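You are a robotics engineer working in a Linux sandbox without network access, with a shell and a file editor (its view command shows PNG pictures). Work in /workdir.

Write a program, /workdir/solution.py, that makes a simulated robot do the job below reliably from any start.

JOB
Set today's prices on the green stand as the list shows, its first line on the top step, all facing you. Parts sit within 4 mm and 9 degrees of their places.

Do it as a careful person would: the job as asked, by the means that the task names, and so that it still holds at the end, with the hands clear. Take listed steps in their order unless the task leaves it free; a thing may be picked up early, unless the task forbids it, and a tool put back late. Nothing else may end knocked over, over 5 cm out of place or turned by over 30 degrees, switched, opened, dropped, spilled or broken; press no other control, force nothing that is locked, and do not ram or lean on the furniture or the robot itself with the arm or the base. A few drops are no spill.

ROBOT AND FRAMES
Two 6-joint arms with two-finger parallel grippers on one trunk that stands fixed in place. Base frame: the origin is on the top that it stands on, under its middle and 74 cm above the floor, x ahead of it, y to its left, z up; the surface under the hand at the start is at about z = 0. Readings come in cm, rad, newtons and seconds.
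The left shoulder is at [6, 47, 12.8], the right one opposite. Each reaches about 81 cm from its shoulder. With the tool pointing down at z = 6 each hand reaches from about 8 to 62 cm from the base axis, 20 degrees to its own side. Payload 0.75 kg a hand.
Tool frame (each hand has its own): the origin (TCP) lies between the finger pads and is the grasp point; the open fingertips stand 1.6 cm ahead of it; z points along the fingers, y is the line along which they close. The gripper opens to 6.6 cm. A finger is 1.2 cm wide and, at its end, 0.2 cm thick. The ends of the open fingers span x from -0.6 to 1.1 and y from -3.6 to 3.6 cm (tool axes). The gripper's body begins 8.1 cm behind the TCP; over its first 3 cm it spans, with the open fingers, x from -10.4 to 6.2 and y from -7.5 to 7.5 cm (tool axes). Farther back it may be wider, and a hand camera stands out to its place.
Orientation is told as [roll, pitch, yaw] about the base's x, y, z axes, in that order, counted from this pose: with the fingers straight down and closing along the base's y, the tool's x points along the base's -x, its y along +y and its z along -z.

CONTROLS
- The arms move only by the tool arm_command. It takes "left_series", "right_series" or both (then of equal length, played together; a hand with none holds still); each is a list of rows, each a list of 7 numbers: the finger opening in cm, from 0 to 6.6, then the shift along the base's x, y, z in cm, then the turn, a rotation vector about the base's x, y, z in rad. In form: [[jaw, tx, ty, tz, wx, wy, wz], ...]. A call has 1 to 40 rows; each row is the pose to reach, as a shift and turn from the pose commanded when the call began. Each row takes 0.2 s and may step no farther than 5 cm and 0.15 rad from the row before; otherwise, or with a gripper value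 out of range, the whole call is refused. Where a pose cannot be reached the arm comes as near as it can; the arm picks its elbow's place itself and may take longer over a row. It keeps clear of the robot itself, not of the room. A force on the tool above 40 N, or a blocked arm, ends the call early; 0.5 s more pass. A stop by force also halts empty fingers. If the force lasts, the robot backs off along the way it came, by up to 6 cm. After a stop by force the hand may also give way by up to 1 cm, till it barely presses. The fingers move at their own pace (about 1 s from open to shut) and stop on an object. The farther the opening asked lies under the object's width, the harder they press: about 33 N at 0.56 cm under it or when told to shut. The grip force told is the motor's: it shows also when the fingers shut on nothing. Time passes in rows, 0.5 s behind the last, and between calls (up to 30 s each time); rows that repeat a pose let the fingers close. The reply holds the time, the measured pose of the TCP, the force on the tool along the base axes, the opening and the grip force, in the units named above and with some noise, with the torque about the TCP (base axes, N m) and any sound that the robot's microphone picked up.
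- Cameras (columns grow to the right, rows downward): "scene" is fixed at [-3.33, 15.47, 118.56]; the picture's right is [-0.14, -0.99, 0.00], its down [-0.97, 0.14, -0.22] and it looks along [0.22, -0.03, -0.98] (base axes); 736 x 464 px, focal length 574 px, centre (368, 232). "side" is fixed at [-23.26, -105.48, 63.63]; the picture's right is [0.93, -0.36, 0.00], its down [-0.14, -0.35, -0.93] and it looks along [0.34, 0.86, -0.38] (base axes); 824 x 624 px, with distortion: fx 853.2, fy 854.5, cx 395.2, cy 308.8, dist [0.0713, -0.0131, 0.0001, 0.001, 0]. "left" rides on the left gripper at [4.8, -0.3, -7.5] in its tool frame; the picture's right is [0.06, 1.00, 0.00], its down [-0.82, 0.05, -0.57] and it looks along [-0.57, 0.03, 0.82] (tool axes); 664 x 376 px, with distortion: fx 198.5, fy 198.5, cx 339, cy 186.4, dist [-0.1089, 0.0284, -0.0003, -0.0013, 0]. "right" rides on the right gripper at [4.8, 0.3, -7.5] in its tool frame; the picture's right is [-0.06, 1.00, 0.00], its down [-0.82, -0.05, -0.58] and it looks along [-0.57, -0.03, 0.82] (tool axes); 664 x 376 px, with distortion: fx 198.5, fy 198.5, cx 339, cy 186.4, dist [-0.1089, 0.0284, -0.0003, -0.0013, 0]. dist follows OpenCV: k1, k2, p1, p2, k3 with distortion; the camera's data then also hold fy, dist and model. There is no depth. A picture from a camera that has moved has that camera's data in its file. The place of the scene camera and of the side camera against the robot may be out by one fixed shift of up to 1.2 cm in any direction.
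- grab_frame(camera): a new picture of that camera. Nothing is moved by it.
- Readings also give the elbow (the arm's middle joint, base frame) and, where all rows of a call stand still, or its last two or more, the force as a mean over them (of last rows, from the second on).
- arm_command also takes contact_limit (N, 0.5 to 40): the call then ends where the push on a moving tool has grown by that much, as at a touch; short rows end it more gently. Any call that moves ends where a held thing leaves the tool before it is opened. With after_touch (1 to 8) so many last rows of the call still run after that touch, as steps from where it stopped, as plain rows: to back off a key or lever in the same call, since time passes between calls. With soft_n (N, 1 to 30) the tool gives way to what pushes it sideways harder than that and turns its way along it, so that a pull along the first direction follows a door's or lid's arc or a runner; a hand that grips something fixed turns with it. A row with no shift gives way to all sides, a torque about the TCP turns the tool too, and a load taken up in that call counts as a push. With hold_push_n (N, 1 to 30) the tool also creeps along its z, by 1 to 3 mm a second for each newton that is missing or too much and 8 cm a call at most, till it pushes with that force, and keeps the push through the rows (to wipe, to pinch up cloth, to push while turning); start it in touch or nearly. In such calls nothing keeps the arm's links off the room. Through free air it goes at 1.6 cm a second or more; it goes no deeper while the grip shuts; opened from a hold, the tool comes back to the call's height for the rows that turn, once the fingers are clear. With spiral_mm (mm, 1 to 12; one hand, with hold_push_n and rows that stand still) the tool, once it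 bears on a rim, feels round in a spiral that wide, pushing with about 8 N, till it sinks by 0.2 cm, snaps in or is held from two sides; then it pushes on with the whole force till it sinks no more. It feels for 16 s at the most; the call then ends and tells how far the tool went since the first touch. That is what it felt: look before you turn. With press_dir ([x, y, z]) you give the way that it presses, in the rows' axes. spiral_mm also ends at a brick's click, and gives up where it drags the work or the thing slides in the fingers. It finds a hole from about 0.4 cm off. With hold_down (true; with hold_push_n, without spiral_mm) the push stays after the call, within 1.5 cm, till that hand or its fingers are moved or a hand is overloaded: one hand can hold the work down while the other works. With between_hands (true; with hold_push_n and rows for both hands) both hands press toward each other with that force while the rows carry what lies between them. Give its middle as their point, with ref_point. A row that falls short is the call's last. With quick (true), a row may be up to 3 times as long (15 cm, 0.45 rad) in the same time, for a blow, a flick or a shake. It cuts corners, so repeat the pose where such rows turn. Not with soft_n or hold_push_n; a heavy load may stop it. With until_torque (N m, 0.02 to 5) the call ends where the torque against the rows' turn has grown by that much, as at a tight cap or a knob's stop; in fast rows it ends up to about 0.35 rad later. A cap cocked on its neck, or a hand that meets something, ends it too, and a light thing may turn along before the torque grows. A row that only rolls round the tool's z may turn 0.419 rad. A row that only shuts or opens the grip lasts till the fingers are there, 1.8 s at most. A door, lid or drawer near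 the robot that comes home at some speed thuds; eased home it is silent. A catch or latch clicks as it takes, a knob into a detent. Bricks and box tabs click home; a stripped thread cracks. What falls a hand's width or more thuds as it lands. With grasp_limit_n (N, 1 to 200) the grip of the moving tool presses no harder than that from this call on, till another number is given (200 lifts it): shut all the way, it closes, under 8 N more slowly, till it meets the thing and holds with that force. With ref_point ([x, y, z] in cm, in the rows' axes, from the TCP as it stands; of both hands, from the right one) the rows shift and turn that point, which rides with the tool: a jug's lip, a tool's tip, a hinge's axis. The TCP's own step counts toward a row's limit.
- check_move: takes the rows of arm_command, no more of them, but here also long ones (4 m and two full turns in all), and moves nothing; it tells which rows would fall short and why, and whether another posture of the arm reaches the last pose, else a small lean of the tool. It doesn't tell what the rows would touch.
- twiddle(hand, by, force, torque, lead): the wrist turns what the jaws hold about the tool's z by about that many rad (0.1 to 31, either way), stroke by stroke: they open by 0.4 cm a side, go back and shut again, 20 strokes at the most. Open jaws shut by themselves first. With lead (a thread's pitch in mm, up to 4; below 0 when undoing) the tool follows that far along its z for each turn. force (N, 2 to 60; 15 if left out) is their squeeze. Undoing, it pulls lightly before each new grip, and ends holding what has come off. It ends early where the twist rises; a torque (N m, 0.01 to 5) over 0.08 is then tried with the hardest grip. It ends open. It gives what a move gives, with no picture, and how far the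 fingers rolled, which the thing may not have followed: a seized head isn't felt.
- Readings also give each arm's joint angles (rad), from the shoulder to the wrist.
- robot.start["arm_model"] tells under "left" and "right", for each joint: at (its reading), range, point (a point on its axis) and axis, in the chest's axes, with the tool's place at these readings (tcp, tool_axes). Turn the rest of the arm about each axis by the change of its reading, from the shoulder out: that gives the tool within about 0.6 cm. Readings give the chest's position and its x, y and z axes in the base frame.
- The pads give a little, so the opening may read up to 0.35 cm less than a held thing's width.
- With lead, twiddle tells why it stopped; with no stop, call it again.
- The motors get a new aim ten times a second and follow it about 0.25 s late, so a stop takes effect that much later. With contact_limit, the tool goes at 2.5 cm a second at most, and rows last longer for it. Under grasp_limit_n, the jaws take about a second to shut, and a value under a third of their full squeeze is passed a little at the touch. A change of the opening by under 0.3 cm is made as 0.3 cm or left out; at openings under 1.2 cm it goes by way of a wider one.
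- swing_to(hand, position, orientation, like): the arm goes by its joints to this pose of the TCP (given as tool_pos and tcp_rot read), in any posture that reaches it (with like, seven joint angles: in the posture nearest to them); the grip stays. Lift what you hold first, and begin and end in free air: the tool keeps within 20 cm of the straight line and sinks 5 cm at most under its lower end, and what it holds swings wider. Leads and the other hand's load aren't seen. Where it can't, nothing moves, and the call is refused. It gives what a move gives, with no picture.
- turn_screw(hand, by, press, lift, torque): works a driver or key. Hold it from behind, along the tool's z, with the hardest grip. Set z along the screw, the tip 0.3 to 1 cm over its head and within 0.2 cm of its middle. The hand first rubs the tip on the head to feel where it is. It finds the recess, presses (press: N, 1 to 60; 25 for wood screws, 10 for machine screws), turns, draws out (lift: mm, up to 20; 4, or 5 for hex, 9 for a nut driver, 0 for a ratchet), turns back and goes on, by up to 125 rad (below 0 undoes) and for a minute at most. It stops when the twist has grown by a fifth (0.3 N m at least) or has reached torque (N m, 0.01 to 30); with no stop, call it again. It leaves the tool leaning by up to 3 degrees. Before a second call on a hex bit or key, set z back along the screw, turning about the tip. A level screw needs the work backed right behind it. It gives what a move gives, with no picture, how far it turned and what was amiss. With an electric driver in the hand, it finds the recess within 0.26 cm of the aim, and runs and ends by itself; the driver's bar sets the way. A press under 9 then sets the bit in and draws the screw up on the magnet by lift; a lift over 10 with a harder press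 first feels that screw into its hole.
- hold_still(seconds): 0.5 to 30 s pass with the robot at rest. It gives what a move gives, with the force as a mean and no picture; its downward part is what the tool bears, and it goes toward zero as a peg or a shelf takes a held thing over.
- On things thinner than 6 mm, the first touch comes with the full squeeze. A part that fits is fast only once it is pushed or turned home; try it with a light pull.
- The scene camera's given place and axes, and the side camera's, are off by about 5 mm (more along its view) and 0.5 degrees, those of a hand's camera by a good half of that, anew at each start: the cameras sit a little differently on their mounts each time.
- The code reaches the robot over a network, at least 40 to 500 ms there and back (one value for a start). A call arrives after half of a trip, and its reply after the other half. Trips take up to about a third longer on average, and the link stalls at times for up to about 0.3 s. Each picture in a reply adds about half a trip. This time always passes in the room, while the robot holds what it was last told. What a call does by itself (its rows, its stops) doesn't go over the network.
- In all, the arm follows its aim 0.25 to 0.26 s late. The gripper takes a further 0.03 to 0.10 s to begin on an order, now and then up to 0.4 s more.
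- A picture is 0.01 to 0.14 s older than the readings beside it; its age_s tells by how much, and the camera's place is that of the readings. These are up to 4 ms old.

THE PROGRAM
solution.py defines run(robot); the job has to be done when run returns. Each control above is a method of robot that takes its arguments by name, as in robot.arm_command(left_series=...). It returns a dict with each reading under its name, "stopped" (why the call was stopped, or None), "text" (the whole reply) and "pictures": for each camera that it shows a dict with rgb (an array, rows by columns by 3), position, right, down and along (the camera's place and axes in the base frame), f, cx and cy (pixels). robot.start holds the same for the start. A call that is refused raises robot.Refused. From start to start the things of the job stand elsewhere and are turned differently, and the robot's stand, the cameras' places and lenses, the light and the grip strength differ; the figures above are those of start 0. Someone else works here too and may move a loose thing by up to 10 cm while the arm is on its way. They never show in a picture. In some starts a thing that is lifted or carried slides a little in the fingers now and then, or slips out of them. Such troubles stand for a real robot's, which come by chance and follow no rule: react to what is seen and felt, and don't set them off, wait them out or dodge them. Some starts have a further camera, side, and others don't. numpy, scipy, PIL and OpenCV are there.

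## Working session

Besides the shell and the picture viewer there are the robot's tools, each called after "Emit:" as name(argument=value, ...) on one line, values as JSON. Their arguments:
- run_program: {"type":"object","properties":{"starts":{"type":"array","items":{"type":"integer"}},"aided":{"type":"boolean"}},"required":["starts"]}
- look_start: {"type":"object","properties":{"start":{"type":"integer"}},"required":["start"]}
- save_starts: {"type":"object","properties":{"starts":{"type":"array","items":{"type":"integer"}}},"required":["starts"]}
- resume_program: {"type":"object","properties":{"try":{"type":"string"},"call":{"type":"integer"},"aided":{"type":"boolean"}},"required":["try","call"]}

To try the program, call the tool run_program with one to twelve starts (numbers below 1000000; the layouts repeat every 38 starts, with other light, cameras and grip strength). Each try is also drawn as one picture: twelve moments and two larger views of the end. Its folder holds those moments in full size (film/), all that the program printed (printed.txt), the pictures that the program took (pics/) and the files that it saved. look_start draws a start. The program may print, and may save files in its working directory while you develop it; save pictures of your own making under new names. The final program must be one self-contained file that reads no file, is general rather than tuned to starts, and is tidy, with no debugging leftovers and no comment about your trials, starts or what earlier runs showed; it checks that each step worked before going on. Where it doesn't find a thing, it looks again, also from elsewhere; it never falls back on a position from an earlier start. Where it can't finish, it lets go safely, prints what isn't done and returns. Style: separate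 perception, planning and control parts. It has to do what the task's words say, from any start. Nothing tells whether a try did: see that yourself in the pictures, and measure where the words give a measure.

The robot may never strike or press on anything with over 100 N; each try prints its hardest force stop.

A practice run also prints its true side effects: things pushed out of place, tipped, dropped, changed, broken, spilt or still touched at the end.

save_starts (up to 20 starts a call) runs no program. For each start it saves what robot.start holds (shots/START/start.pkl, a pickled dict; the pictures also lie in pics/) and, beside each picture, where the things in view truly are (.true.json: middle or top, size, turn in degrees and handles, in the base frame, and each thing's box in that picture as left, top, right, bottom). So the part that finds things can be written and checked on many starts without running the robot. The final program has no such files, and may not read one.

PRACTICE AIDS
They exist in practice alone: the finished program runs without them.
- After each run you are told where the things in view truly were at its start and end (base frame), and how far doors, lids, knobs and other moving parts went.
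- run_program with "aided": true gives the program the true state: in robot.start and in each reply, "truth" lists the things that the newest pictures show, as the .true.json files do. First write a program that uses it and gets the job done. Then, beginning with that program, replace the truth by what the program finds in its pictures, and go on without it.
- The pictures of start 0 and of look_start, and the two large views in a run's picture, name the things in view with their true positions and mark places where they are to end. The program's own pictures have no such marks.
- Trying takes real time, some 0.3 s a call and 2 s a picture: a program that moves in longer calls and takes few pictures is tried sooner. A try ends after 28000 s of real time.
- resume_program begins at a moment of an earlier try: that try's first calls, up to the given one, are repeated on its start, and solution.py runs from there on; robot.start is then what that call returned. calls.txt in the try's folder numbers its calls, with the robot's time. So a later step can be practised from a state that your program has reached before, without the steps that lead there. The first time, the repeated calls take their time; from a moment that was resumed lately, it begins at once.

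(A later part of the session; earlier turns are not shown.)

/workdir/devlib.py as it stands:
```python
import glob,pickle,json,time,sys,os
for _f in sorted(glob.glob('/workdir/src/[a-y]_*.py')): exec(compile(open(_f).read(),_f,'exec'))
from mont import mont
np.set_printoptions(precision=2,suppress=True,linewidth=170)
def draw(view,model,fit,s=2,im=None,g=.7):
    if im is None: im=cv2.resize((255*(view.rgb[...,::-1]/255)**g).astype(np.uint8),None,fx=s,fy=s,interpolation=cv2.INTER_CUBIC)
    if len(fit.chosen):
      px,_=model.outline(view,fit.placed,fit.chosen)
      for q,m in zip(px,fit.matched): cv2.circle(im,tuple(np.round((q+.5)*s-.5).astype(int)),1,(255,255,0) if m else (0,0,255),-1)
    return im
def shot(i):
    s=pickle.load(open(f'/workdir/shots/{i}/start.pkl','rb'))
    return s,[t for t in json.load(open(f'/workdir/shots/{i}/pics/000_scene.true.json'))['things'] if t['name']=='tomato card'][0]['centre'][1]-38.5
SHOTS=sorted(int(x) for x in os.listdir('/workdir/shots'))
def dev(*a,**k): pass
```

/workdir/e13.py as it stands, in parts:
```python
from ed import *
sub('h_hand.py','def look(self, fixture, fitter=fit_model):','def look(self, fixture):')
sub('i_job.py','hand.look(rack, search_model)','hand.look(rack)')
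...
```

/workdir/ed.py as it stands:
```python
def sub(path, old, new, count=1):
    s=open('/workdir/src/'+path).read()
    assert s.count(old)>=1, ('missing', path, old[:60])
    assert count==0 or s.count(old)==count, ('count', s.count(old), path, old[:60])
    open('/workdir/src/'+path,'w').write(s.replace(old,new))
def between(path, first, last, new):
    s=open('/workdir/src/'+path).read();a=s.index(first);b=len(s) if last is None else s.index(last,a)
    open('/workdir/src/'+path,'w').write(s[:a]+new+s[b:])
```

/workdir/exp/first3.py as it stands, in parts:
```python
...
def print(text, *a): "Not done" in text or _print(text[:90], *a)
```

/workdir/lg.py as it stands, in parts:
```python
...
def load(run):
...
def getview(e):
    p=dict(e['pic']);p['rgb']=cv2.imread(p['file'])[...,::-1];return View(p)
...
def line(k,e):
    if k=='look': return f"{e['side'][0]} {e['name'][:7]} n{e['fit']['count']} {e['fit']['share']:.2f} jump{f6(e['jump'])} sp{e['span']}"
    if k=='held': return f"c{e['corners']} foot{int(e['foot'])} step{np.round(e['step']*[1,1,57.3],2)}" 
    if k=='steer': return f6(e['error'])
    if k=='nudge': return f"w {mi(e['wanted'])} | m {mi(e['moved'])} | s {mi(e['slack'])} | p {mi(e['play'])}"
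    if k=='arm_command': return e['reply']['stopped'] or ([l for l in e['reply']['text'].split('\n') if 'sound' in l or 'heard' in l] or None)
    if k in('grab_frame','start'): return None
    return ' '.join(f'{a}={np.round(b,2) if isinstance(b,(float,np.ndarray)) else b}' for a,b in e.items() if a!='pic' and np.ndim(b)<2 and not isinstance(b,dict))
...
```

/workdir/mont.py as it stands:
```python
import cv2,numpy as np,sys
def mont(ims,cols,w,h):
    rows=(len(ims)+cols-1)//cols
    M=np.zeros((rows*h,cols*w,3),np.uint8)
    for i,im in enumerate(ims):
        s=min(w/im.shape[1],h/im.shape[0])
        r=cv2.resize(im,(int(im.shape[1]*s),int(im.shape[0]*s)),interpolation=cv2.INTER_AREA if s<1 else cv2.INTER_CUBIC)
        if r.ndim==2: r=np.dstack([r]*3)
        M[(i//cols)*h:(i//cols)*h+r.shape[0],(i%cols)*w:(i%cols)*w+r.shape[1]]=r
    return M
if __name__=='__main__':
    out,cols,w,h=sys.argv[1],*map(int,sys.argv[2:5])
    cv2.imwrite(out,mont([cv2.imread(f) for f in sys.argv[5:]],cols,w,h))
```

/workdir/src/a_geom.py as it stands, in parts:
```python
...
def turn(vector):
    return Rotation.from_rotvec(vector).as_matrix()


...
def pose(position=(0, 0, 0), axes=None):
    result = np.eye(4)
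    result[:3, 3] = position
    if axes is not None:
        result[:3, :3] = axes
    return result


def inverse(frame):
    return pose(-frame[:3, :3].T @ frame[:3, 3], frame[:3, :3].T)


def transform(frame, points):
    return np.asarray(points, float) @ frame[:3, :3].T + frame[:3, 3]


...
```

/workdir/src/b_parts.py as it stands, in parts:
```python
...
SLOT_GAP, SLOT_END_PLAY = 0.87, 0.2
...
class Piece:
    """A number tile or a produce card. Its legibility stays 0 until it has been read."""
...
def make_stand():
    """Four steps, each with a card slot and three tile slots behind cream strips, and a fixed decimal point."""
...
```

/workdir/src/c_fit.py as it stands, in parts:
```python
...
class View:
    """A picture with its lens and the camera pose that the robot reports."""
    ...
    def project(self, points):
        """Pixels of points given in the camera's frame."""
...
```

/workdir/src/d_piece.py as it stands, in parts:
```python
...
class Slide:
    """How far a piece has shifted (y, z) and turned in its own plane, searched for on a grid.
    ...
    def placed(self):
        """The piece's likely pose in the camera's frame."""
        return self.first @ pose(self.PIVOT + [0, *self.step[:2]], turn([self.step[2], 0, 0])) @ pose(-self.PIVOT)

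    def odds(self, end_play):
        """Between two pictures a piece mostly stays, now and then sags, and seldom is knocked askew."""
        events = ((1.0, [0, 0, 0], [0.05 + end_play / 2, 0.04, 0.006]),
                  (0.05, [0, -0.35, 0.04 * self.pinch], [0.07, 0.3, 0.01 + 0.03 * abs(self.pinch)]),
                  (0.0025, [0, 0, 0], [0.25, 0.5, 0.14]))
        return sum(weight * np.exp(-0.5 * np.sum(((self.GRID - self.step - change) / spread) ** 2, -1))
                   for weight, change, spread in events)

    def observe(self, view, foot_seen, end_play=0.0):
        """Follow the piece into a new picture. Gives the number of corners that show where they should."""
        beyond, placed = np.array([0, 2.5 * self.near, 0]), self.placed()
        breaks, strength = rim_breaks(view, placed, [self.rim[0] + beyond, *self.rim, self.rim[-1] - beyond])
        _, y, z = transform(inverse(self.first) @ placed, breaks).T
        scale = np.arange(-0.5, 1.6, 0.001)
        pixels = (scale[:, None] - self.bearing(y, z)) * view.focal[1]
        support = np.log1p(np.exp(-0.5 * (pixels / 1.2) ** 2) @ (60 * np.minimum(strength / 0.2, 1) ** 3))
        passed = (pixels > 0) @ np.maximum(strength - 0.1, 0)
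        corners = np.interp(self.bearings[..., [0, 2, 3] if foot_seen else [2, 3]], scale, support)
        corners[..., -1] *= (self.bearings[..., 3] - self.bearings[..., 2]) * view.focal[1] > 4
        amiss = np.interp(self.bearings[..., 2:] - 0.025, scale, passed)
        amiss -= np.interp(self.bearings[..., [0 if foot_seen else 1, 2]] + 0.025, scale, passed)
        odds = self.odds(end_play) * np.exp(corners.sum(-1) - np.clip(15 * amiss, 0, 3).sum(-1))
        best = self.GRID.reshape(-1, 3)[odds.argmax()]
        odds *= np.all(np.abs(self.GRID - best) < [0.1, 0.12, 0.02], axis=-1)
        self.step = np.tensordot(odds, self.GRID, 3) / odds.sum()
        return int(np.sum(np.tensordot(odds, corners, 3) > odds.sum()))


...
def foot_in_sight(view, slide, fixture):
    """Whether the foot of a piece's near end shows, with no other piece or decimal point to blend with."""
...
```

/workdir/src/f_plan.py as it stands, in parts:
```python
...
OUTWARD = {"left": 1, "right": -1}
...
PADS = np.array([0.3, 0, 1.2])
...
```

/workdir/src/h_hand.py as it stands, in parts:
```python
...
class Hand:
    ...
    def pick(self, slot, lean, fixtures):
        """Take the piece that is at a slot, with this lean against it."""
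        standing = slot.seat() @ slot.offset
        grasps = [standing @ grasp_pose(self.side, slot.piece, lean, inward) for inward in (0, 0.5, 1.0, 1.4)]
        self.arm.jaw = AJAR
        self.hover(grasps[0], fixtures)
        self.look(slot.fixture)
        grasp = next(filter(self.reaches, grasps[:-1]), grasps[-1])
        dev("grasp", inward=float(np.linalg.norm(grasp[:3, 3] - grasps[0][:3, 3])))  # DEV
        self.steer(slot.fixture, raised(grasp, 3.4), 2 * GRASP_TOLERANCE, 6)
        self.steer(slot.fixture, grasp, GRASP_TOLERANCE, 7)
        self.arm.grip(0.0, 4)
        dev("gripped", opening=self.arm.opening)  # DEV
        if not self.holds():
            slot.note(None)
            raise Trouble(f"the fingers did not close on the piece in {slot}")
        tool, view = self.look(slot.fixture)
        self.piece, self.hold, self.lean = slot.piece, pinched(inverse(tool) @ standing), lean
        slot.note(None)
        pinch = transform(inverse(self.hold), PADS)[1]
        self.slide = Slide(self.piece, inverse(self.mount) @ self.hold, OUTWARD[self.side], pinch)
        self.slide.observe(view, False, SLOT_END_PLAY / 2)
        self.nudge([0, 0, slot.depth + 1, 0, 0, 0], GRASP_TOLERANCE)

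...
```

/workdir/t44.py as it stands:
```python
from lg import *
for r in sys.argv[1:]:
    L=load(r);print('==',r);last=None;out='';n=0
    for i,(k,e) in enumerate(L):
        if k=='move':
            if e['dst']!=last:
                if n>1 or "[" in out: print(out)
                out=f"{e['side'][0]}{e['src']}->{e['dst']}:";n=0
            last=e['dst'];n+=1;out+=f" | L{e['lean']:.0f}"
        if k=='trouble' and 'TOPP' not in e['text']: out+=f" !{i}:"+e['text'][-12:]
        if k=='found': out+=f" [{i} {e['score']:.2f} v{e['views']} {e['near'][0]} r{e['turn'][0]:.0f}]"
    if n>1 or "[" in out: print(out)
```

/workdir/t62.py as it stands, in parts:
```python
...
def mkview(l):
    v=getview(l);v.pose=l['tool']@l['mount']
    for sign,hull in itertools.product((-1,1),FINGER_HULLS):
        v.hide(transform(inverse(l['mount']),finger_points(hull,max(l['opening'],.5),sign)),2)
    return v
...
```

```bash
cd /workdir && python t44.py 027_start381; python - <<'EOF'
import subprocess,sys
sys.argv=['']
from lg import *
L=load('027_start381')
a=[i for i,(k,e) in enumerate(L) if k=='move' and e['dst']==(2,1)][0]
b=[i for i,(k,e) in enumerate(L) if k=='move' and i>a][0]
for i in range(a,b):
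    k,e=L[i]
    if k in('move','held','force','found','sits','gripped') or k=='steer' and e['held'] and L[i+1][0]!='steer': print(i,k,line(k,e)[:150])
EOF
```

```text
== 027_start381
r(1, 0)->(2, 1): | L33 !925: green stand [941 0.62 v4 g r-9] [954 0.50 v4 r r59] [967 0.43 v4 g r-51] !968:ould take it
826 move side=right src=(1, 0) dst=(2, 1) lean=33.0
850 gripped opening=0.38
858 held c3 foot1 step[ 0.52 -0.59 -6.71]
859 steer [-0.17 -0.19  0.96 |  6.3  -0.7  -0.4]
864 held c3 foot1 step[ 0.52 -0.59 -6.81]
866 steer [-0.15 -0.28 -5.59 |  0.7  -0.1   0.2]
871 held c2 foot1 step[ 0.54 -0.6  -6.81]
873 steer [-0.22  0.24 -3.43 | -0.5   0.6   1.0]
874 force force=[2.  5.7 0.1] over=1.83 aim=inf
879 held c3 foot1 step[ 0.54 -0.61 -6.82]
880 steer [-0.08 -0.04 -2.92 | -0.8   0.5   0.3]
881 force force=[-0.1  0.6  1.2] over=1.32 aim=0.82
886 held c2 foot0 step[ 0.54 -0.61 -6.87]
887 steer [ 0.24  0.18 -1.58 |  0.5  -0.2  -0.2]
888 force force=[-2.  -4.4 -0.8] over=-0.02 aim=0.6
893 held c2 foot0 step[ 0.53 -0.62 -6.9 ]
894 steer [ 0.03  0.07 -1.63 |  0.3   0.0   0.2]
895 force force=[-1.1 -1.9  0.7] over=0.03 aim=0.13
900 held c2 foot0 step[ 0.53 -0.62 -6.89]
901 steer [-0.10 -0.15 -1.34 | -0.1   0.2   0.2]
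902 force force=[ 0.5 -1.4  1.8] over=-0.26 aim=-0.52
907 held c2 foot0 step[ 0.53 -0.62 -6.93]
908 steer [ 0.02  0.12 -1.05 |  0.7  -0.1   0.1]
909 force force=[-1.8 -1.7 -0.4] over=-0.55 aim=-0.11
914 held c2 foot0 step[ 0.53 -0.62 -6.91]
915 steer [ 0.04 -0.15 -0.27 | -0.3  -0.0   0.5]
916 force force=[2.1 2.5 2.6] over=-1.33 aim=-1.6
923 sits digit=1 wanted=1 legibility=0.0
941 found score=0.62 known=0 centre=[24.98  7.76  8.05] turn=[-8.79  0.39  0.76] spot=[18.57  5.41 17.97] near=green stand views=4
954 found score=0.5 known=0 centre=[ 19.2  -17.42   4.71] turn=[58.87  1.4   0.58] spot=[ 19.32 -14.72   1.5 ] near=right rack views=4
967 found score=0.43 known=0 centre=[24.58 -3.62  8.09] turn=[-50.73  -5.26  -2.28] spot=[16.94 -4.65  9.73] near=green stand views=4
```

```bash
cd /workdir && python t62.py 027_start381 941 | head -10
```

```text
['slot 2 of step 3 of the green stand', 'slot 3 of step 3 of the green stand', 'slot 4 of step 3 of the green stand'] [18.57  5.41 17.97]
0.72 0.0 [24.98  7.76  8.05] [-8.79  0.39  0.76]
0.72 0.0 [24.98  7.76  8.05] [171.21   1.13  -0.58]
0.67 0.0 [24.94  7.59  8.41] [-19.43   0.65   0.33]
0.67 0.0 [24.94  7.59  8.41] [160.57   0.47  -0.92]
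0.59 0.0 [24.78  7.27  8.41] [52.49 -3.15 -2.33]
0.59 0.0 [24.78  7.27  8.41] [-127.44    2.79   -3.77]
0.63 0.0 [24.59  9.12  8.34] [-44.47  -4.12  -5.11]
0.63 0.0 [24.59  9.12  8.34] [135.31  -6.36   5.12]
0.42 0.0 [24.11  2.29  7.92] [ -7.74 -14.25  -0.52]
```

View /workdir/v/a.png

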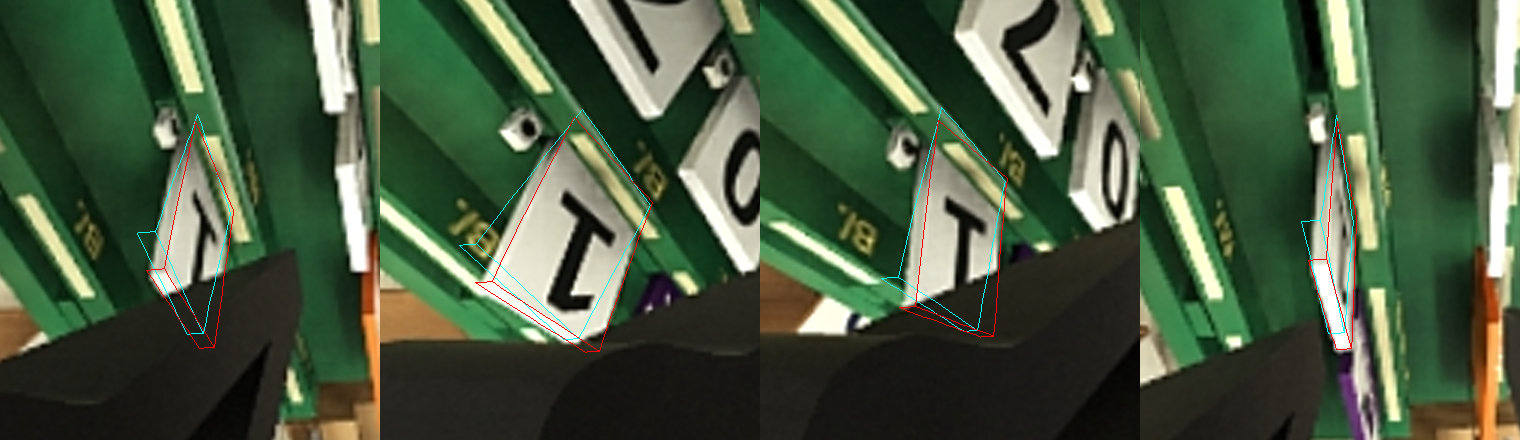

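```bash
cd /workdir && cat > t75.py <<'EOF'
from lg import *
import collections
N=collections.Counter();rows=[]
for d in sorted(glob.glob('/workdir/runs/0[12]*')):
    r=os.path.basename(d)
    if not os.path.exists(d+'/log.pkl') or int(r[:3])<13 or int(r[:3]) in(20,21,22,23): continue
    L=pickle.load(open(d+'/log.pkl','rb'));done=set();n=0
    for i,(k,e) in enumerate(L):
        if k=='move': mv=e;new=e['dst'] not in done;done.add(e['dst']);first=new;n+=new;N[int(round(e['lean']))//6*6]+=new
        if k=='gripped': g=i
        if k=='trouble' and first and ('left the' in e['text']): rows.append((r,i,n,mv,'LOST',g));first=False
        if k=='held' and first:
            first=False
            if np.any(abs(e['step'])>[.2,.2,.035]): rows.append((r,i,n,mv,line(k,e),g))
    for row in rows:
        if row[0]==r:
            g=row[5];fs=[np.round(e['reply'][row[3]['side']+'_wrist_force']).astype(int).tolist() for k,e in L[g-1:row[1]] if k=='arm_command']
            print(r[:3],r[9:],row[1],'#%d'%row[2],row[3]['side'][0],row[3]['src'],row[3]['dst'],'L%d'%round(row[3]['lean']),row[4],fs[0])
print(sorted(N.items()))
EOF
python t75.py
```

```text
014 37 766 #7 l (0, 0) (1, 1) L6 LOST [2, 0, 1]
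014 49 1056 #10 l (0, 1) (2, 2) L18 c3 foot1 step[-0.21  0.08  0.04] [0, 0, 2]
015 104 168 #2 r (2, 1) (0, 1) L6 c3 foot1 step[ 0.04 -0.5  -1.73] [0, -1, 1]
015 104 849 #9 r (2, 2) (2, 0) L33 c3 foot1 step[ 0.07 -0.24 -3.43] [1, 1, 2]
015 105 943 #10 r (1, 0) (2, 1) L33 c3 foot1 step[ 0.04 -0.51 -0.65] [-2, 0, 3]
015 106 637 #7 l (0, 0) (1, 1) L6 c3 foot1 step[-0.04 -0.39  0.58] [-1, 1, 0]
015 106 1461 #15 l (1, 1) (3, 1) L6 c3 foot1 step[-0.07 -0.44 -0.32] [0, 0, 3]
015 109 955 #11 l (0, 1) (2, 2) L6 c3 foot1 step[-0.21  0.05  0.1 ] [0, 0, 1]
015 61 68 #1 r (1, 2) (0, 0) L39 c3 foot1 step[ 0.03 -0.19 -3.7 ] [1, 1, 3]
015 61 710 #8 l (1, 2) (1, 0) L12 c3 foot1 step[-0.06 -0.21  2.83] [2, 2, 6]
016 112 1238 #15 l (1, 1) (3, 1) L6 LOST [0, 0, 3]
016 114 615 #7 l (0, 0) (1, 1) L6 c3 foot1 step[-0.08 -0.46  0.55] [0, 0, 2]
016 120 1474 #16 l (2, 2) (3, 0) L12 c3 foot1 step[-0.08 -0.3   4.96] [1, 1, 4]
017 119 451 #5 l (1, 0) (1, 3) L9 c3 foot1 step[-0.03 -0.45  0.03] [1, -1, 2]
017 124 1115 #13 r (0, 0) (3, 2) L15 c3 foot1 step[ 0.11 -0.6  -0.31] [1, 1, 2]
017 126 1185 #12 r (3, 0) (2, 3) L6 c3 foot1 step[-0.02 -0.31 -0.23] [0, 0, 2]
017 128 725 #7 l (0, 0) (1, 1) L6 c3 foot1 step[-0.12 -0.45  0.71] [0, 0, 2]
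017 129 265 #3 l (2, 1) (0, 2) L6 c3 foot1 step[-0.09 -0.49  0.02] [2, 0, 2]
017 129 440 #5 l (1, 0) (1, 3) L12 c3 foot1 step[-0.04 -0.26 -0.22] [2, -1, 2]
017 129 1085 #11 l (0, 1) (2, 2) L9 c3 foot1 step[-0.21  0.06  0.09] [4, -2, 1]
017 129 1166 #12 r (3, 0) (2, 3) L6 c3 foot1 step[-0.01 -0.29 -0.17] [2, 0, 2]
017 130 175 #2 r (2, 1) (0, 1) L6 c3 foot1 step[ 0.05 -0.55 -0.27] [3, 0, 1]
018 128 890 #8 l (1, 2) (1, 0) L12 c3 foot1 step[-0.05 -0.21  3.15] [0, -1, 1]
018 133 1126 #11 l (0, 1) (2, 2) L9 c3 foot1 step[-0.08  0.34  0.86] [3, -1, 1]
018 137 279 #2 r (2, 1) (0, 1) L18 c3 foot1 step[ 0.04 -0.5  -0.65] [1, 1, 3]
018 140 899 #9 r (2, 2) (2, 0) L21 c3 foot1 step[ 0.08 -0.26 -4.44] [1, 0, 2]
018 183 610 #4 r (2, 1) (0, 3) L6 c3 foot1 step[ 0.07 -0.58  0.16] [1, 0, 2]
018 183 950 #8 r (3, 1) (1, 2) L6 c3 foot1 step[ 0.08 -0.61 -0.04] [2, 1, 0]
024 1 455 #5 r (3, 1) (1, 2) L12 c3 foot1 step[ 0.07 -0.45 -0.23] [-1, 0, 1]
024 1 914 #10 r (1, 0) (2, 1) L33 c3 foot1 step[ 0.06 -0.21  0.06] [-2, 0, 3]
024 1 1200 #13 r (0, 0) (3, 2) L27 c2 foot1 step[ 0.04 -0.42 -0.05] [0, 0, 2]
024 1 1282 #14 l (1, 0) (3, 3) L15 c3 foot1 step[-0.08 -0.33  0.74] [0, 0, 3]
024 112 81 #1 r (1, 2) (0, 0) L36 c3 foot1 step[ 0.01 -0.23 -3.72] [-2, 0, 4]
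024 112 174 #2 r (2, 1) (0, 1) L18 c3 foot1 step[ 0.04 -0.54  0.26] [1, -1, 1]
024 112 472 #5 r (3, 1) (1, 2) L9 c3 foot1 step[ 0.04 -0.49 -0.24] [2, 1, 2]
024 150 463 #5 r (3, 1) (1, 2) L12 c3 foot1 step[ 0.08 -0.39 -1.07] [0, 0, 0]
024 150 899 #10 r (1, 0) (2, 1) L33 c3 foot1 step[-0.07 -0.35 -8.51] [0, 1, 2]
024 29 79 #1 r (1, 2) (0, 0) L39 c3 foot1 step[ 0.04 -0.17 -2.67] [1, 0, 4]
024 29 192 #2 r (2, 1) (0, 1) L21 c3 foot1 step[ 0.04 -0.35 -0.19] [1, 0, 2]
024 29 978 #8 l (1, 2) (1, 0) L12 c3 foot1 step[-0.05 -0.25  4.85] [0, 0, 2]
024 29 1428 #13 r (0, 0) (3, 2) L30 c3 foot1 step[ 0.03 -0.51 -0.98] [0, 0, 2]
024 31 1193 #13 l (2, 2) (3, 0) L12 c3 foot1 step[-0.04 -0.74  0.06] [1, 0, 2]
027 381 88 #1 r (1, 2) (0, 0) L36 c3 foot1 step[-0.   -0.27 -3.72] [2, 1, 0]
027 381 858 #10 r (1, 0) (2, 1) L33 c3 foot1 step[ 0.52 -0.59 -6.71] [0, 0, 2]
027 381 1339 #15 l (1, 1) (3, 1) L6 c3 foot1 step[-0.15 -0.54  0.12] [1, 0, 2]
027 391 1213 #14 l (2, 2) (3, 0) L12 c3 foot1 step[-0.08 -0.29  5.13] [3, 1, 0]
027 391 1300 #15 r (0, 0) (3, 2) L6 c3 foot1 step[ 0.12 -0.55 -0.26] [0, 0, 3]
027 409 814 #9 r (2, 2) (2, 0) L45 c3 foot1 step[ 0.08 -0.08 -2.61] [1, 0, 1]
027 409 1511 #16 l (2, 2) (3, 0) L12 c3 foot1 step[ 0.01 -0.66  7.73] [4, -1, 0]
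027 415 455 #5 r (3, 1) (1, 2) L6 c3 foot1 step[ 0.08 -0.4  -0.54] [0, 0, 1]
[(-12, 0), (6, 579), (12, 236), (18, 96), (24, 49), (30, 40), (36, 50), (42, 17)]
```

```bash
cd /workdir && cat > t76.py <<'EOF'
"""t76.py run:idx ...  zoomed rim at grip and at a held entry, with the corners of: no slide (cyan), estimate (red)"""
from t62 import *
ims=[]
for a in sys.argv[1:]:
    r,i=a.split(':');i=int(i);L=load(r);e=L[i][1];l=L[i-1][1]
    g=max(j for j in range(i) if L[j][0]=='gripped');lg_=[L[j][1] for j in range(g,i) if L[j][0]=='look'][0]
    v=mkview(l);placed=inverse(v.pose)@e['at'];st=e['step']
    first=placed@inverse(pose(Slide.PIVOT+[0,*st[:2]],turn([st[2],0,0]))@pose(-Slide.PIVOT))
    near=OUTWARD[l['side']];rim=np.array([[0,2*near,0],[0,2*near,6],[0,-2*near,6]])
    for w,ps in ((mkview(lg_),[first]),(v,[first,placed])):
        s=5;im=cv2.resize(np.uint8(255*(w.rgb[...,::-1]/255)**.8),None,fx=s,fy=s,interpolation=cv2.INTER_CUBIC)
        for p,c,o in zip(ps,((255,255,0),(0,0,255)),(-1,1)):
            px=w.project(transform(p,rim));print(a,px[:,1])
            for q in np.int32((px+.5)*s): cv2.line(im,(q[0]+o*35,q[1]),(q[0]+o*90,q[1]),c,2)
        x=int(px[1,0]*s);ims.append(im[100:1150,x-100:x+100])
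cv2.imwrite('v/a.png',np.hstack(ims))
EOF
python t76.py 027_start381:858 024_start150:899 015_start105:943 024_start1:914
```

```text
027_start381:858 [ 54.75 166.77 201.99]
027_start381:858 [ 54.75 166.77 201.99]
027_start381:858 [ 51.45 167.19 191.79]
024_start150:899 [ 53.58 166.24 201.99]
024_start150:899 [ 53.58 166.24 201.99]
024_start150:899 [ 39.23 167.18 191.15]
015_start105:943 [ 72.15 177.71 207.58]
015_start105:943 [ 72.15 177.71 207.58]
015_start105:943 [ 65.99 167.13 199.05]
024_start1:914 [ 72.87 177.91 206.97]
024_start1:914 [ 72.87 177.91 206.97]
024_start1:914 [ 71.19 173.54 203.75]
```

View /workdir/v/a.png

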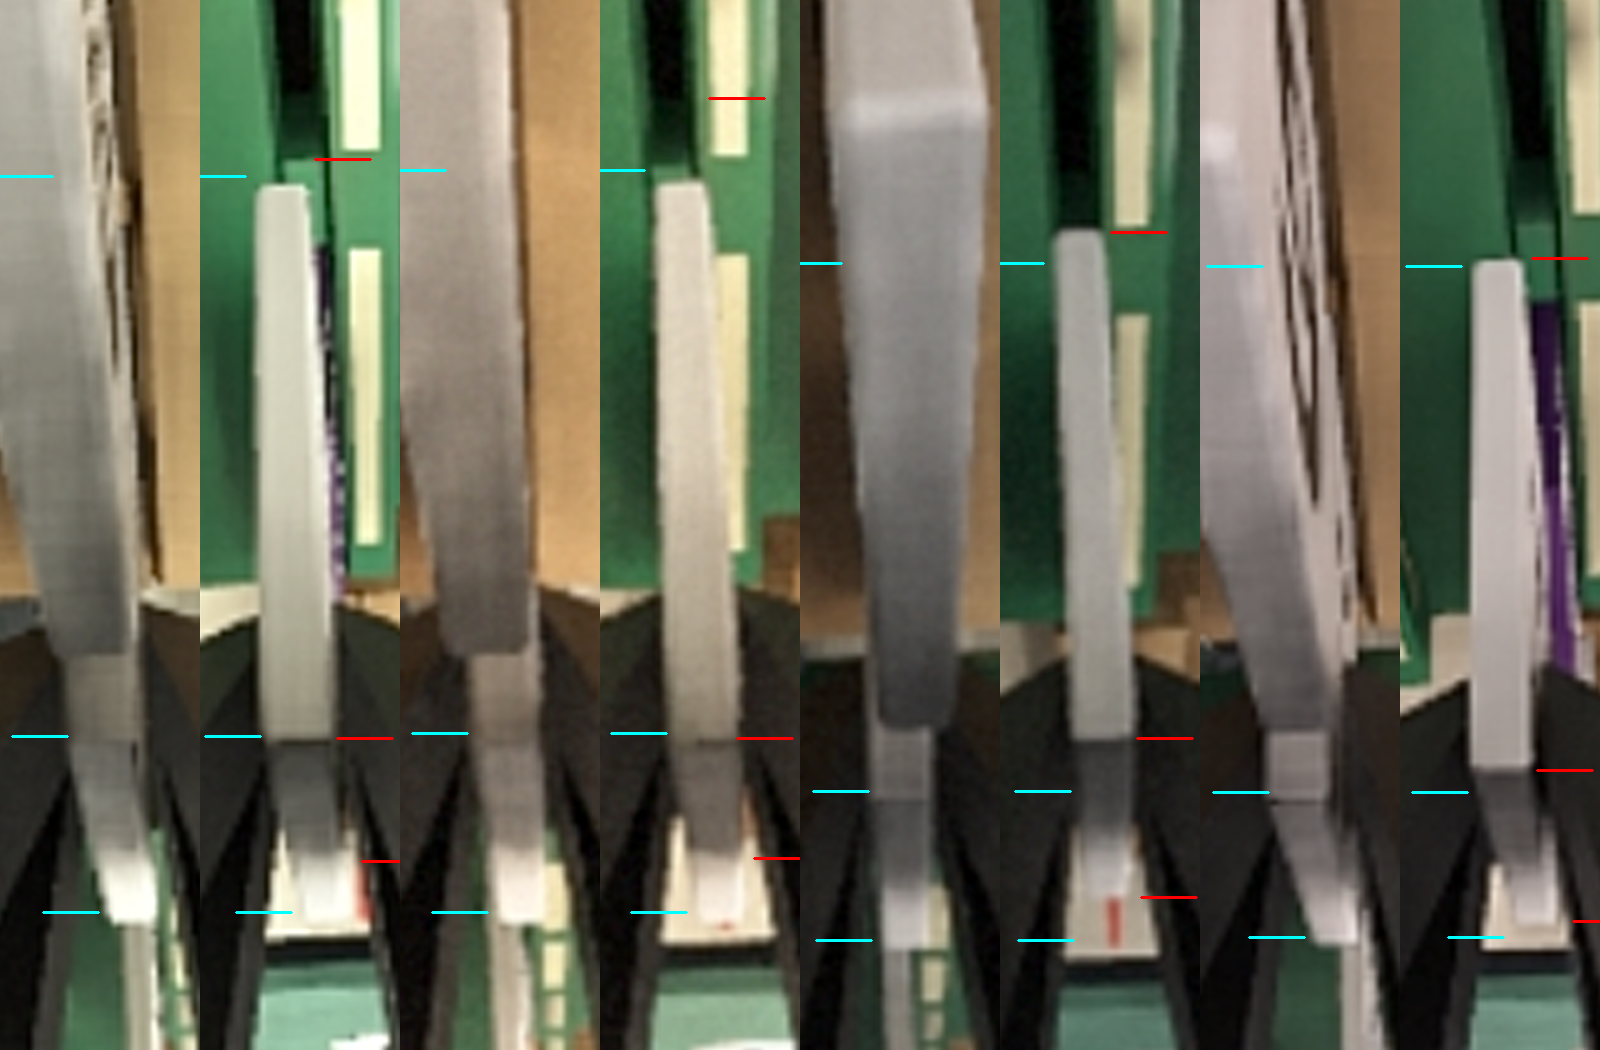

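```bash
cd /workdir && cat > t77.py <<'EOF'
"""cache all carries"""
from t62 import *
out=[]
for d in sorted(glob.glob('/workdir/runs/0[12]*')):
    r=os.path.basename(d)
    if not os.path.exists(d+'/log.pkl') or not os.path.isdir(d+'/pics') or int(r[:3])<14: continue
    L=load(r);done=set();seq=None
    def frame(l):
        p=dict(l['pic']);im=cv2.imread(p['file'])[...,::-1];x=int(p['cx'])-45
        p['rgb']=im[:270,x:x+90].copy();p['cx']-=x;return p
    for i,(k,e) in enumerate(L):
        if k=='move': mv=e;new=e['dst'] not in done;done.add(e['dst']);seq=None
        if k=='gripped': seq=dict(run=r,side=mv['side'],lean=mv['lean'],new=new,width=8. if mv['dst'][1]==0 else 4.,frames=[],dst=mv['dst']);touch=False
        if k=='look':
            l=e
            if seq is not None and not seq['frames']: seq['frames'].append(dict(i=i,pic=frame(l),foot=False,step=None,touch=False))
        if k=='nudge' and not e.get('free',True): touch=True
        if k=='held' and seq is not None:
            if 'first' not in seq:
                st=e['step'];seq['first']=inverse(l['tool']@l['mount'])@e['at']@inverse(pose(Slide.PIVOT+[0,*st[:2]],turn([st[2],0,0]))@pose(-Slide.PIVOT))
                seq['pinch']=transform(inverse(l['mount']@seq['first']),PADS)[1];out.append(seq)
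            nxt=[x for kk,x in L[i:i+4] if kk=='force']
            touch=touch or bool(nxt and nxt[0]['over']<.15)
            foot=e['foot']
            if foot and l['name']=='green stand' and int(r[:3])<23:
                st=make_stand();st.pose=mv['stand'];v=getview(l);v.pose=l['tool']@l['mount']
                class S: pass
                s=S();s.near=OUTWARD[l['side']];s.rim=np.array([[0,s.near*seq['width']/2,0]]);s.placed=lambda:inverse(v.pose)@e['at']
                foot=foot_in_sight(v,s,st)
            if len(seq['frames'])<14: seq['frames'].append(dict(i=i,pic=frame(l),foot=foot,step=e['step'],touch=touch))
pickle.dump(out,open('carries.pkl','wb'));print(len(out),sum(len(s['frames']) for s in out))
EOF
timeout 575 python t77.py; ls -la carries.pkl; free -g | head -2; df -h . | tail -1
```

```text
1434 13161
-rw-r--r-- 1 agent agent 967740628 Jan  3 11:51 carries.pkl
               total        used        free      shared  buff/cache   available
Mem:               3           0           2           0           1           3
/dev/vda        252G   18G   64G  22% /
```

```bash
cd /workdir && python - <<'EOF'
import pickle
o=pickle.load(open('carries.pkl','rb'))
for k in (0,1):
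    with open(f'carries{k}.pkl','wb') as f:
        for s in o[k::2]: pickle.dump(s,f)
EOF
rm carries.pkl; cat > t78.py <<'EOF'
"""t78.py part tag [piece source file]: replay the carries"""
from devlib import *
cv2.setNumThreads(1)
src=open(sys.argv[3] if len(sys.argv)>3 else 'src/d_piece.py').read().replace("        best = self.GRID","        self.last = odds.copy()\n        best = self.GRID")
exec(src)
f=open(f'carries{sys.argv[1]}.pkl','rb');res=[]
while True:
    try: s=pickle.load(f)
    except EOFError: break
    sl=Slide(Piece(s['width']),s['first'],OUTWARD[s['side']],s['pinch']);rows=[]
    for n,fr in enumerate(s['frames']):
        c=sl.observe(View(fr['pic']),fr['foot'],0 if n else SLOT_END_PLAY/2)
        far=np.any(np.abs(sl.GRID-sl.step)>[.3,.4,.055],-1)
        rows.append((fr['i'],fr['touch'],fr['foot'],c,np.log(sl.last.max()/sl.last[far].max()),*sl.step))
    res.append(({k:v for k,v in s.items() if k!='frames'},np.array(rows,float)))
pickle.dump(res,open(f'rep_{sys.argv[2]}{sys.argv[1]}.pkl','wb'))
EOF
cat > t79.py <<'EOF'
import pickle,sys,numpy as np
np.set_printoptions(precision=2,suppress=True,linewidth=170)
def ld(t): return sum((pickle.load(open(f'rep_{t}{k}.pkl','rb')) for k in(0,1)),[])
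R=ld(sys.argv[1]);S=[1,1,57.3]
m=np.concatenate([r[1:][r[1:,1]==0,4] for s,r in R if s['new']]);print('margins',len(m),[int((m<t).sum()) for t in(1,2,3,4,6)])
m=np.concatenate([r[r[:,1]==1,4] for s,r in R if s['new']]);print('in touch',len(m),[int((m<t).sum()) for t in(1,2,3,4,6)])
m=np.array([r[0,4] for s,r in R if s['new']]);print('at grip',len(m),[int((m<t).sum()) for t in(1,2,3,4,6)])
def tag(s): return f"{s['run']} {s['side'][0]} w{s['width']:.0f} L{s['lean']:.0f} new{int(s['new'])}"
if len(sys.argv)==2:
  for s,r in R:
    if not s['new']: continue
    d=np.diff(np.vstack([[0,0,0],r[:,5:]]),axis=0)
    for row,dd in zip(r,d):
        if abs(dd[0])>.24 or dd[1]>.22 or abs(dd[2])>(.03 if s['width']==4 else .11): print(tag(s),int(row[0]),'touch%d foot%d c%d m%.1f'%tuple(row[1:5]),row[5:]*S,dd*S)
else:
  for (s,r),(_,q) in zip(R,ld(sys.argv[2])):
    bad=np.any(np.abs(r[:,5:]-q[:,5:])>[.12,.2,.03],1)
    if bad.any(): j=np.flatnonzero(bad)[0];print(tag(s),int(r[j,0]),f'{j}+{bad.sum()}/{len(r)}','touch%d foot%d'%tuple(r[j,1:3]),r[j,5:]*S,'was',q[j,5:]*S,'end',r[-1,5:]*S,q[-1,5:]*S)
EOF
cat > both.sh <<'EOF'
export OMP_NUM_THREADS=1 OPENBLAS_NUM_THREADS=1
python t78.py 0 $1 $2 & python t78.py 1 $1 $2; wait
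EOF
time sh both.sh old; python t79.py old
```

```text
margins 5173 [18, 35, 94, 228, 935]
in touch 4851 [4, 18, 63, 170, 1145]
at grip 1217 [8, 23, 50, 160, 617]
017_start145 l w4 L36 new1 547 touch0 foot1 c2 m0.9 [-0.05  0.   -0.09] [-0.05  0.56 -0.06]
018_start133 l w4 L9 new1 1120 touch0 foot0 c2 m0.1 [-0.08  0.84 -5.15] [-0.08  0.84 -5.15]
018_start133 l w4 L9 new1 1126 touch0 foot1 c3 m3.7 [-0.08  0.34  0.86] [ 0.01 -0.51  6.01]
022_start29 r w4 L6 new1 862 touch0 foot0 c2 m0.3 [  0.04  -0.16 -11.17] [  0.05  -0.13 -11.12]
022_start29 r w4 L6 new1 868 touch0 foot1 c3 m1.4 [-0.14  0.14 -2.29] [-0.18  0.3   8.88]
022_start29 r w4 L36 new1 1504 touch0 foot1 c3 m3.5 [0.04 0.07 0.12] [0.07 0.58 0.05]
022_start3 l w4 L9 new1 1382 touch0 foot0 c2 m2.1 [-0.    0.25 -0.06] [-0.    0.25 -0.06]
023_start29 r w4 L36 new1 1612 touch0 foot1 c3 m0.3 [ 0.04  0.35 -8.69] [-0.    0.28 -8.63]
015_start61 r w4 L33 new1 888 touch0 foot1 c3 m0.4 [ 0.04  0.04 -0.05] [0.04 0.65 0.62]
021_start31 r w4 L6 new1 771 touch0 foot0 c2 m1.0 [ 0.08  0.01 -0.72] [ 0.05  0.56 -0.49]
024_start150 r w4 L33 new1 899 touch0 foot1 c3 m0.7 [-0.07 -0.35 -8.51] [-0.07  0.29 -8.19]
024_start23 r w4 L33 new1 1013 touch0 foot1 c3 m3.1 [0.08 0.01 0.14] [0.08 0.6  0.26]
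027_start381 r w4 L33 new1 858 touch0 foot1 c3 m2.3 [ 0.52 -0.59 -6.71] [ 0.53  0.06 -6.79]
027_start409 l w8 L12 new1 1511 touch0 foot1 c3 m2.3 [ 0.01 -0.66  7.73] [ 0.05 -0.66  7.66]
real	5m0.517s
user	9m41.940s
sys	0m2.996s
```

```bash
cd /workdir && cp src/d_piece.py d_piece_old.txt && cat > e15.py <<'EOF'
from ed import *
sub('d_piece.py','''    def odds(self, end_play):
        """Between two pictures a piece mostly stays, now and then sags, and seldom is knocked askew."""
        events = ((1.0, [0, 0, 0], [0.05 + end_play / 2, 0.04, 0.006]),
                  (0.05, [0, -0.35, 0.04 * self.pinch], [0.07, 0.3, 0.01 + 0.03 * abs(self.pinch)]),
                  (0.0025, [0, 0, 0], [0.25, 0.5, 0.14]))
        return sum(weight * np.exp(-0.5 * np.sum(((self.GRID - self.step - change) / spread) ** 2, -1))
                   for weight, change, spread in events)

    def observe(self, view, foot_seen, end_play=0.0):
''','''    def odds(self, end_play, loose):
        """Between two pictures a loose piece mostly stays, now and then sags, and seldom is knocked askew."""
        events = ((1.0, [0, 0, 0], [0.05 + end_play / 2, 0.04, 0.006]),
                  (0.05 * loose, [0, -0.35, 0.04 * self.pinch], [0.07, 0.3, 0.01 + 0.03 * abs(self.pinch)]),
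                  (0.0025 * loose, [0, 0, 0], [0.25, 0.5, 0.14]))
        return sum(weight * np.exp(-0.5 * np.sum(((self.GRID - self.step - change) / spread) ** 2, -1))
                   for weight, change, spread in events)

    def observe(self, view, foot_seen, end_play=0.0, loose=True):
''')
sub('h_hand.py','self.slide.observe(view, False, SLOT_END_PLAY / 2)','self.slide.observe(view, False, SLOT_END_PLAY / 2, loose=False)')
EOF
python e15.py; sed -i "s|0 if n else SLOT_END_PLAY/2)|0 if n else SLOT_END_PLAY/2,n>0)|; s|np.log(sl.last.max()/sl.last\[far\].max())|np.log(sl.last.max()/(1e-300+sl.last[far].max()))|" t78.py; sh both.sh v1;  python t79.py v1; python t79.py v1 old | tail -n +4
```

```text
Traceback (most recent call last):
  File "/workdir/t78.py", line 12, in <module>
    c=sl.observe(View(fr['pic']),fr['foot'],0 if n else SLOT_END_PLAY/2,n>0)
  File "<string>", line 71, in observe
TypeError: Slide.odds() missing 1 required positional argument: 'loose'
Traceback (most recent call last):
  File "/workdir/t78.py", line 12, in <module>
    c=sl.observe(View(fr['pic']),fr['foot'],0 if n else SLOT_END_PLAY/2,n>0)
  File "<string>", line 71, in observe
TypeError: Slide.odds() missing 1 required positional argument: 'loose'
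Traceback (most recent call last):
  File "/workdir/t79.py", line 4, in <module>
    R=ld(sys.argv[1]);S=[1,1,57.3]
  File "/workdir/t79.py", line 3, in ld
    def ld(t): return sum((pickle.load(open(f'rep_{t}{k}.pkl','rb')) for k in(0,1)),[])
                      ~~~^^^^^^^^^^^^^^^^^^^^^^^^^^^^^^^^^^^^^^^^^^^^^^^^^^^^^^^^^^^^^^
  File "/workdir/t79.py", line 3, in <genexpr>
    def ld(t): return sum((pickle.load(open(f'rep_{t}{k}.pkl','rb')) for k in(0,1)),[])
                                       ~~~~^^^^^^^^^^^^^^^^^^^^^^^^
FileNotFoundError: [Errno 2] No such file or directory: 'rep_v10.pkl'
Traceback (most recent call last):
  File "/workdir/t79.py", line 4, in <module>
    R=ld(sys.argv[1]);S=[1,1,57.3]
  File "/workdir/t79.py", line 3, in ld
    def ld(t): return sum((pickle.load(open(f'rep_{t}{k}.pkl','rb')) for k in(0,1)),[])
                      ~~~^^^^^^^^^^^^^^^^^^^^^^^^^^^^^^^^^^^^^^^^^^^^^^^^^^^^^^^^^^^^^^
  File "/workdir/t79.py", line 3, in <genexpr>
    def ld(t): return sum((pickle.load(open(f'rep_{t}{k}.pkl','rb')) for k in(0,1)),[])
                                       ~~~~^^^^^^^^^^^^^^^^^^^^^^^^
FileNotFoundError: [Errno 2] No such file or directory: 'rep_v10.pkl'
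```

```bash
cd /workdir && sed -i 's/self.odds(end_play) \*/self.odds(end_play, loose) */' src/d_piece.py; sh both.sh v1 2>&1 | tail -5;  python t79.py v1; python t79.py v1 old | tail -n +4
```

```text
margins 5173 [15, 30, 88, 214, 936]
in touch 4851 [3, 18, 61, 179, 1162]
at grip 1217 [0, 1, 4, 8, 70]
018_start133 l w4 L9 new1 1120 touch0 foot0 c1 m2.2 [-0.25  0.03  0.06] [-0.25  0.03  0.06]
022_start29 r w4 L6 new1 862 touch0 foot0 c2 m0.3 [  0.04  -0.16 -11.17] [  0.05  -0.14 -11.14]
022_start29 r w4 L6 new1 868 touch0 foot1 c3 m0.9 [-0.03 -0.    0.15] [-0.07  0.15 11.31]
023_start29 r w4 L36 new1 1612 touch0 foot1 c3 m0.3 [ 0.04  0.35 -8.69] [-0.    0.28 -8.63]
027_start409 l w8 L12 new1 1511 touch0 foot1 c3 m2.3 [ 0.01 -0.66  7.74] [ 0.05 -0.66  7.71]
014_start37 r w8 L39 new0 1024 1+11/14 touch0 foot1 [ 0.02 -0.02 -0.12] was [ 0.04 -0.29 -3.4 ] end [ -0.01  -0.83 -14.51] [  0.09  -1.22 -14.58]
014_start49 r w8 L12 new0 115 0+10/10 touch0 foot0 [-0.23 -0.02  0.09] was [-0.01 -0.79 -2.07] end [-0.25 -1.6  -2.73] [-0.08 -1.76 -1.71]
014_start77 r w8 L39 new0 110 0+1/12 touch0 foot0 [-0.04 -0.02 -0.  ] was [-0.01 -1.08 -3.17] end [-0.01 -1.06 -1.79] [-0.01 -1.09 -2.51]
014_start77 l w8 L12 new0 898 0+1/11 touch0 foot0 [ 0. -0. -0.] was [ 0.04 -0.99  2.49] end [ 0.08 -0.96  2.59] [ 0.04 -1.01  2.59]
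017_start126 r w4 L6 new1 1179 0+3/10 touch0 foot0 [-0.15 -0.03 -0.02] was [-0.01 -0.31 -0.19] end [-0.11 -0.17 -0.28] [-0.01 -0.3  -0.06]
017_start145 l w4 L36 new1 541 0+1/8 touch0 foot0 [-0.11  0.04  0.02] was [-0.   -0.55 -0.03] end [-0.08  0.03 -0.07] [-0.07  0.03 -0.11]
018_start133 l w4 L9 new1 1120 0+7/7 touch0 foot0 [-0.25  0.03  0.06] was [-0.08  0.84 -5.15] end [-0.28  0.11 -0.04] [-0.09  0.31  0.86]
018_start140 l w4 L6 new1 401 2+6/8 touch0 foot1 [ 0.07 -0.03  0.02] was [-0.01 -0.41  0.59] end [ 0.1  -0.11  0.2 ] [-0.05 -0.42  0.9 ]
020_start31 l w4 L25 new0 2149 0+7/14 touch0 foot0 [-0.  0. -0.] was [-0.08  0.59  6.03] end [-0.54  0.4  -5.15] [-0.54  0.2  -3.52]
022_start29 r w4 L6 new1 868 3+5/14 touch0 foot1 [-0.03 -0.    0.15] was [-0.14  0.14 -2.29] end [-0.08 -0.17 -1.03] [-0.13 -0.11 -2.6 ]
022_start29 r w4 L36 new1 1498 0+1/10 touch0 foot0 [ 0.08  0.03 -0.01] was [-0.03 -0.51  0.07] end [0.07 0.05 0.07] [0.03 0.07 0.06]
022_start3 l w4 L9 new1 1382 0+7/7 touch0 foot0 [-0.17  0.07  0.04] was [-0.    0.25 -0.06] end [-0.2   0.15 -0.19] [-0.06  0.23 -0.88]
023_start29 l w4 L8 new0 2456 0+1/13 touch0 foot0 [-0.  0.  0.] was [-0.12  0.4   2.56] end [-0.21  0.1   0.82] [-0.21  0.11  0.81]
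023_start31 l w8 L12 new0 701 0+2/9 touch0 foot0 [-0.18  0.02  0.02] was [-0.01 -0.2   4.42] end [-0.13 -0.35  4.27] [-0.06 -0.25  4.35]
014_start37 r w8 L43 new0 1626 0+1/12 touch0 foot0 [ 0.03  0.   -0.01] was [-0.01 -1.    0.65] end [ 0.04 -1.01  0.8 ] [ 0.04 -1.01  0.82]
014_start37 l w8 L12 new0 2394 0+6/9 touch0 foot0 [-0.08  0.03 -0.05] was [ 0.04 -0.86  1.75] end [-0.11 -0.8   2.48] [-0.01 -0.84  0.8 ]
014_start69 r w8 L12 new0 257 0+3/12 touch0 foot0 [-0.26 -0.02  0.1 ] was [-0.01 -0.8  -1.8 ] end [-0.15 -0.97 -3.48] [-0.08 -1.05 -3.4 ]
015_start61 r w4 L33 new1 882 0+1/10 touch0 foot0 [0.04 0.01 0.01] was [-0.   -0.61 -0.67] end [0.04 0.03 0.03] [0.04 0.04 0.01]
017_start129 r w4 L6 new1 1160 0+3/13 touch0 foot0 [-0.13 -0.03 -0.02] was [ 0.   -0.3  -0.19] end [-0.06 -0.2  -0.12] [-0.   -0.29 -0.05]
021_start31 r w4 L6 new1 765 0+1/8 touch0 foot0 [0.03 0.01 0.01] was [ 0.03 -0.55 -0.23] end [ 0.07  0.04 -0.01] [ 0.11  0.01 -0.76]
022_start3 r w4 L6 new1 983 9+2/11 touch1 foot0 [ 0.07 -0.44 -0.09] was [-0.02 -0.16  0.01] end [ 0.09 -0.44 -0.09] [-0.04 -0.2  -0.06]
024_start150 r w4 L33 new1 893 0+12/12 touch0 foot0 [ 0.09  0.04 -0.01] was [-0.   -0.65 -0.32] end [0.11 0.1  0.03] [ -0.    -0.42 -10.29]
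024_start23 r w4 L33 new1 1007 0+1/10 touch0 foot0 [0.07 0.02 0.  ] was [ 0.   -0.59 -0.12] end [0.08 0.02 0.04] [0.08 0.03 0.04]
027_start381 r w4 L33 new1 852 0+10/10 touch0 foot0 [0.04 0.02 0.02] was [-0.   -0.65  0.08] end [0.04 0.05 0.91] [ 0.53 -0.62 -6.91]
```

```bash
cd /workdir && cat > t80.py <<'EOF'
"""t80.py tagA tagB run:idx ... : frames before and at idx, corners by A (cyan, left) and B (red, right)"""
from devlib import *
def ld(t): return sum((pickle.load(open(f'rep_{t}{k}.pkl','rb')) for k in(0,1)),[])
A,B=ld(sys.argv[1]),ld(sys.argv[2]);want=[a.split(':') for a in sys.argv[3:]];got={};n=0
for k in (0,1):
    f=open(f'carries{k}.pkl','rb')
    while True:
        try: s=pickle.load(f)
        except EOFError: break
        for w,(r,i) in enumerate(want):
            idx=[fr['i'] for fr in s['frames']]
            if s['run']==r and int(i) in idx: got[w]=(s,idx.index(int(i)),n)
        n+=1
ims=[]
for w in sorted(got):
    s,j,n=got[w];sl=Slide(Piece(s['width']),s['first'],OUTWARD[s['side']])
    for jj in (j-1,j):
        v=View(s['frames'][jj]['pic']);z=4;im=cv2.resize(np.uint8(255*(v.rgb[...,::-1]/255)**.8),None,fx=z,fy=z,interpolation=cv2.INTER_CUBIC)
        for R,c,o in ((A,(255,255,0),-1),(B,(0,0,255),1)):
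            sl.step=R[n][1][jj,5:];px=v.project(transform(sl.placed(),sl.rim[[0,2,3]]))
            for q in np.int32((px+.5)*z): cv2.line(im,(q[0]+o*28,q[1]),(q[0]+o*70,q[1]),c,2)
        x=int(px[1,0]*z);ims.append(im[120:1000,x-80:x+80])
cv2.imwrite('v/a.png',np.hstack(ims))
EOF
python t80.py v1 old 018_start140:401 023_start29:1612 022_start29:862 017_start126:1185 022_start3:983
```

```text
(no output)
```

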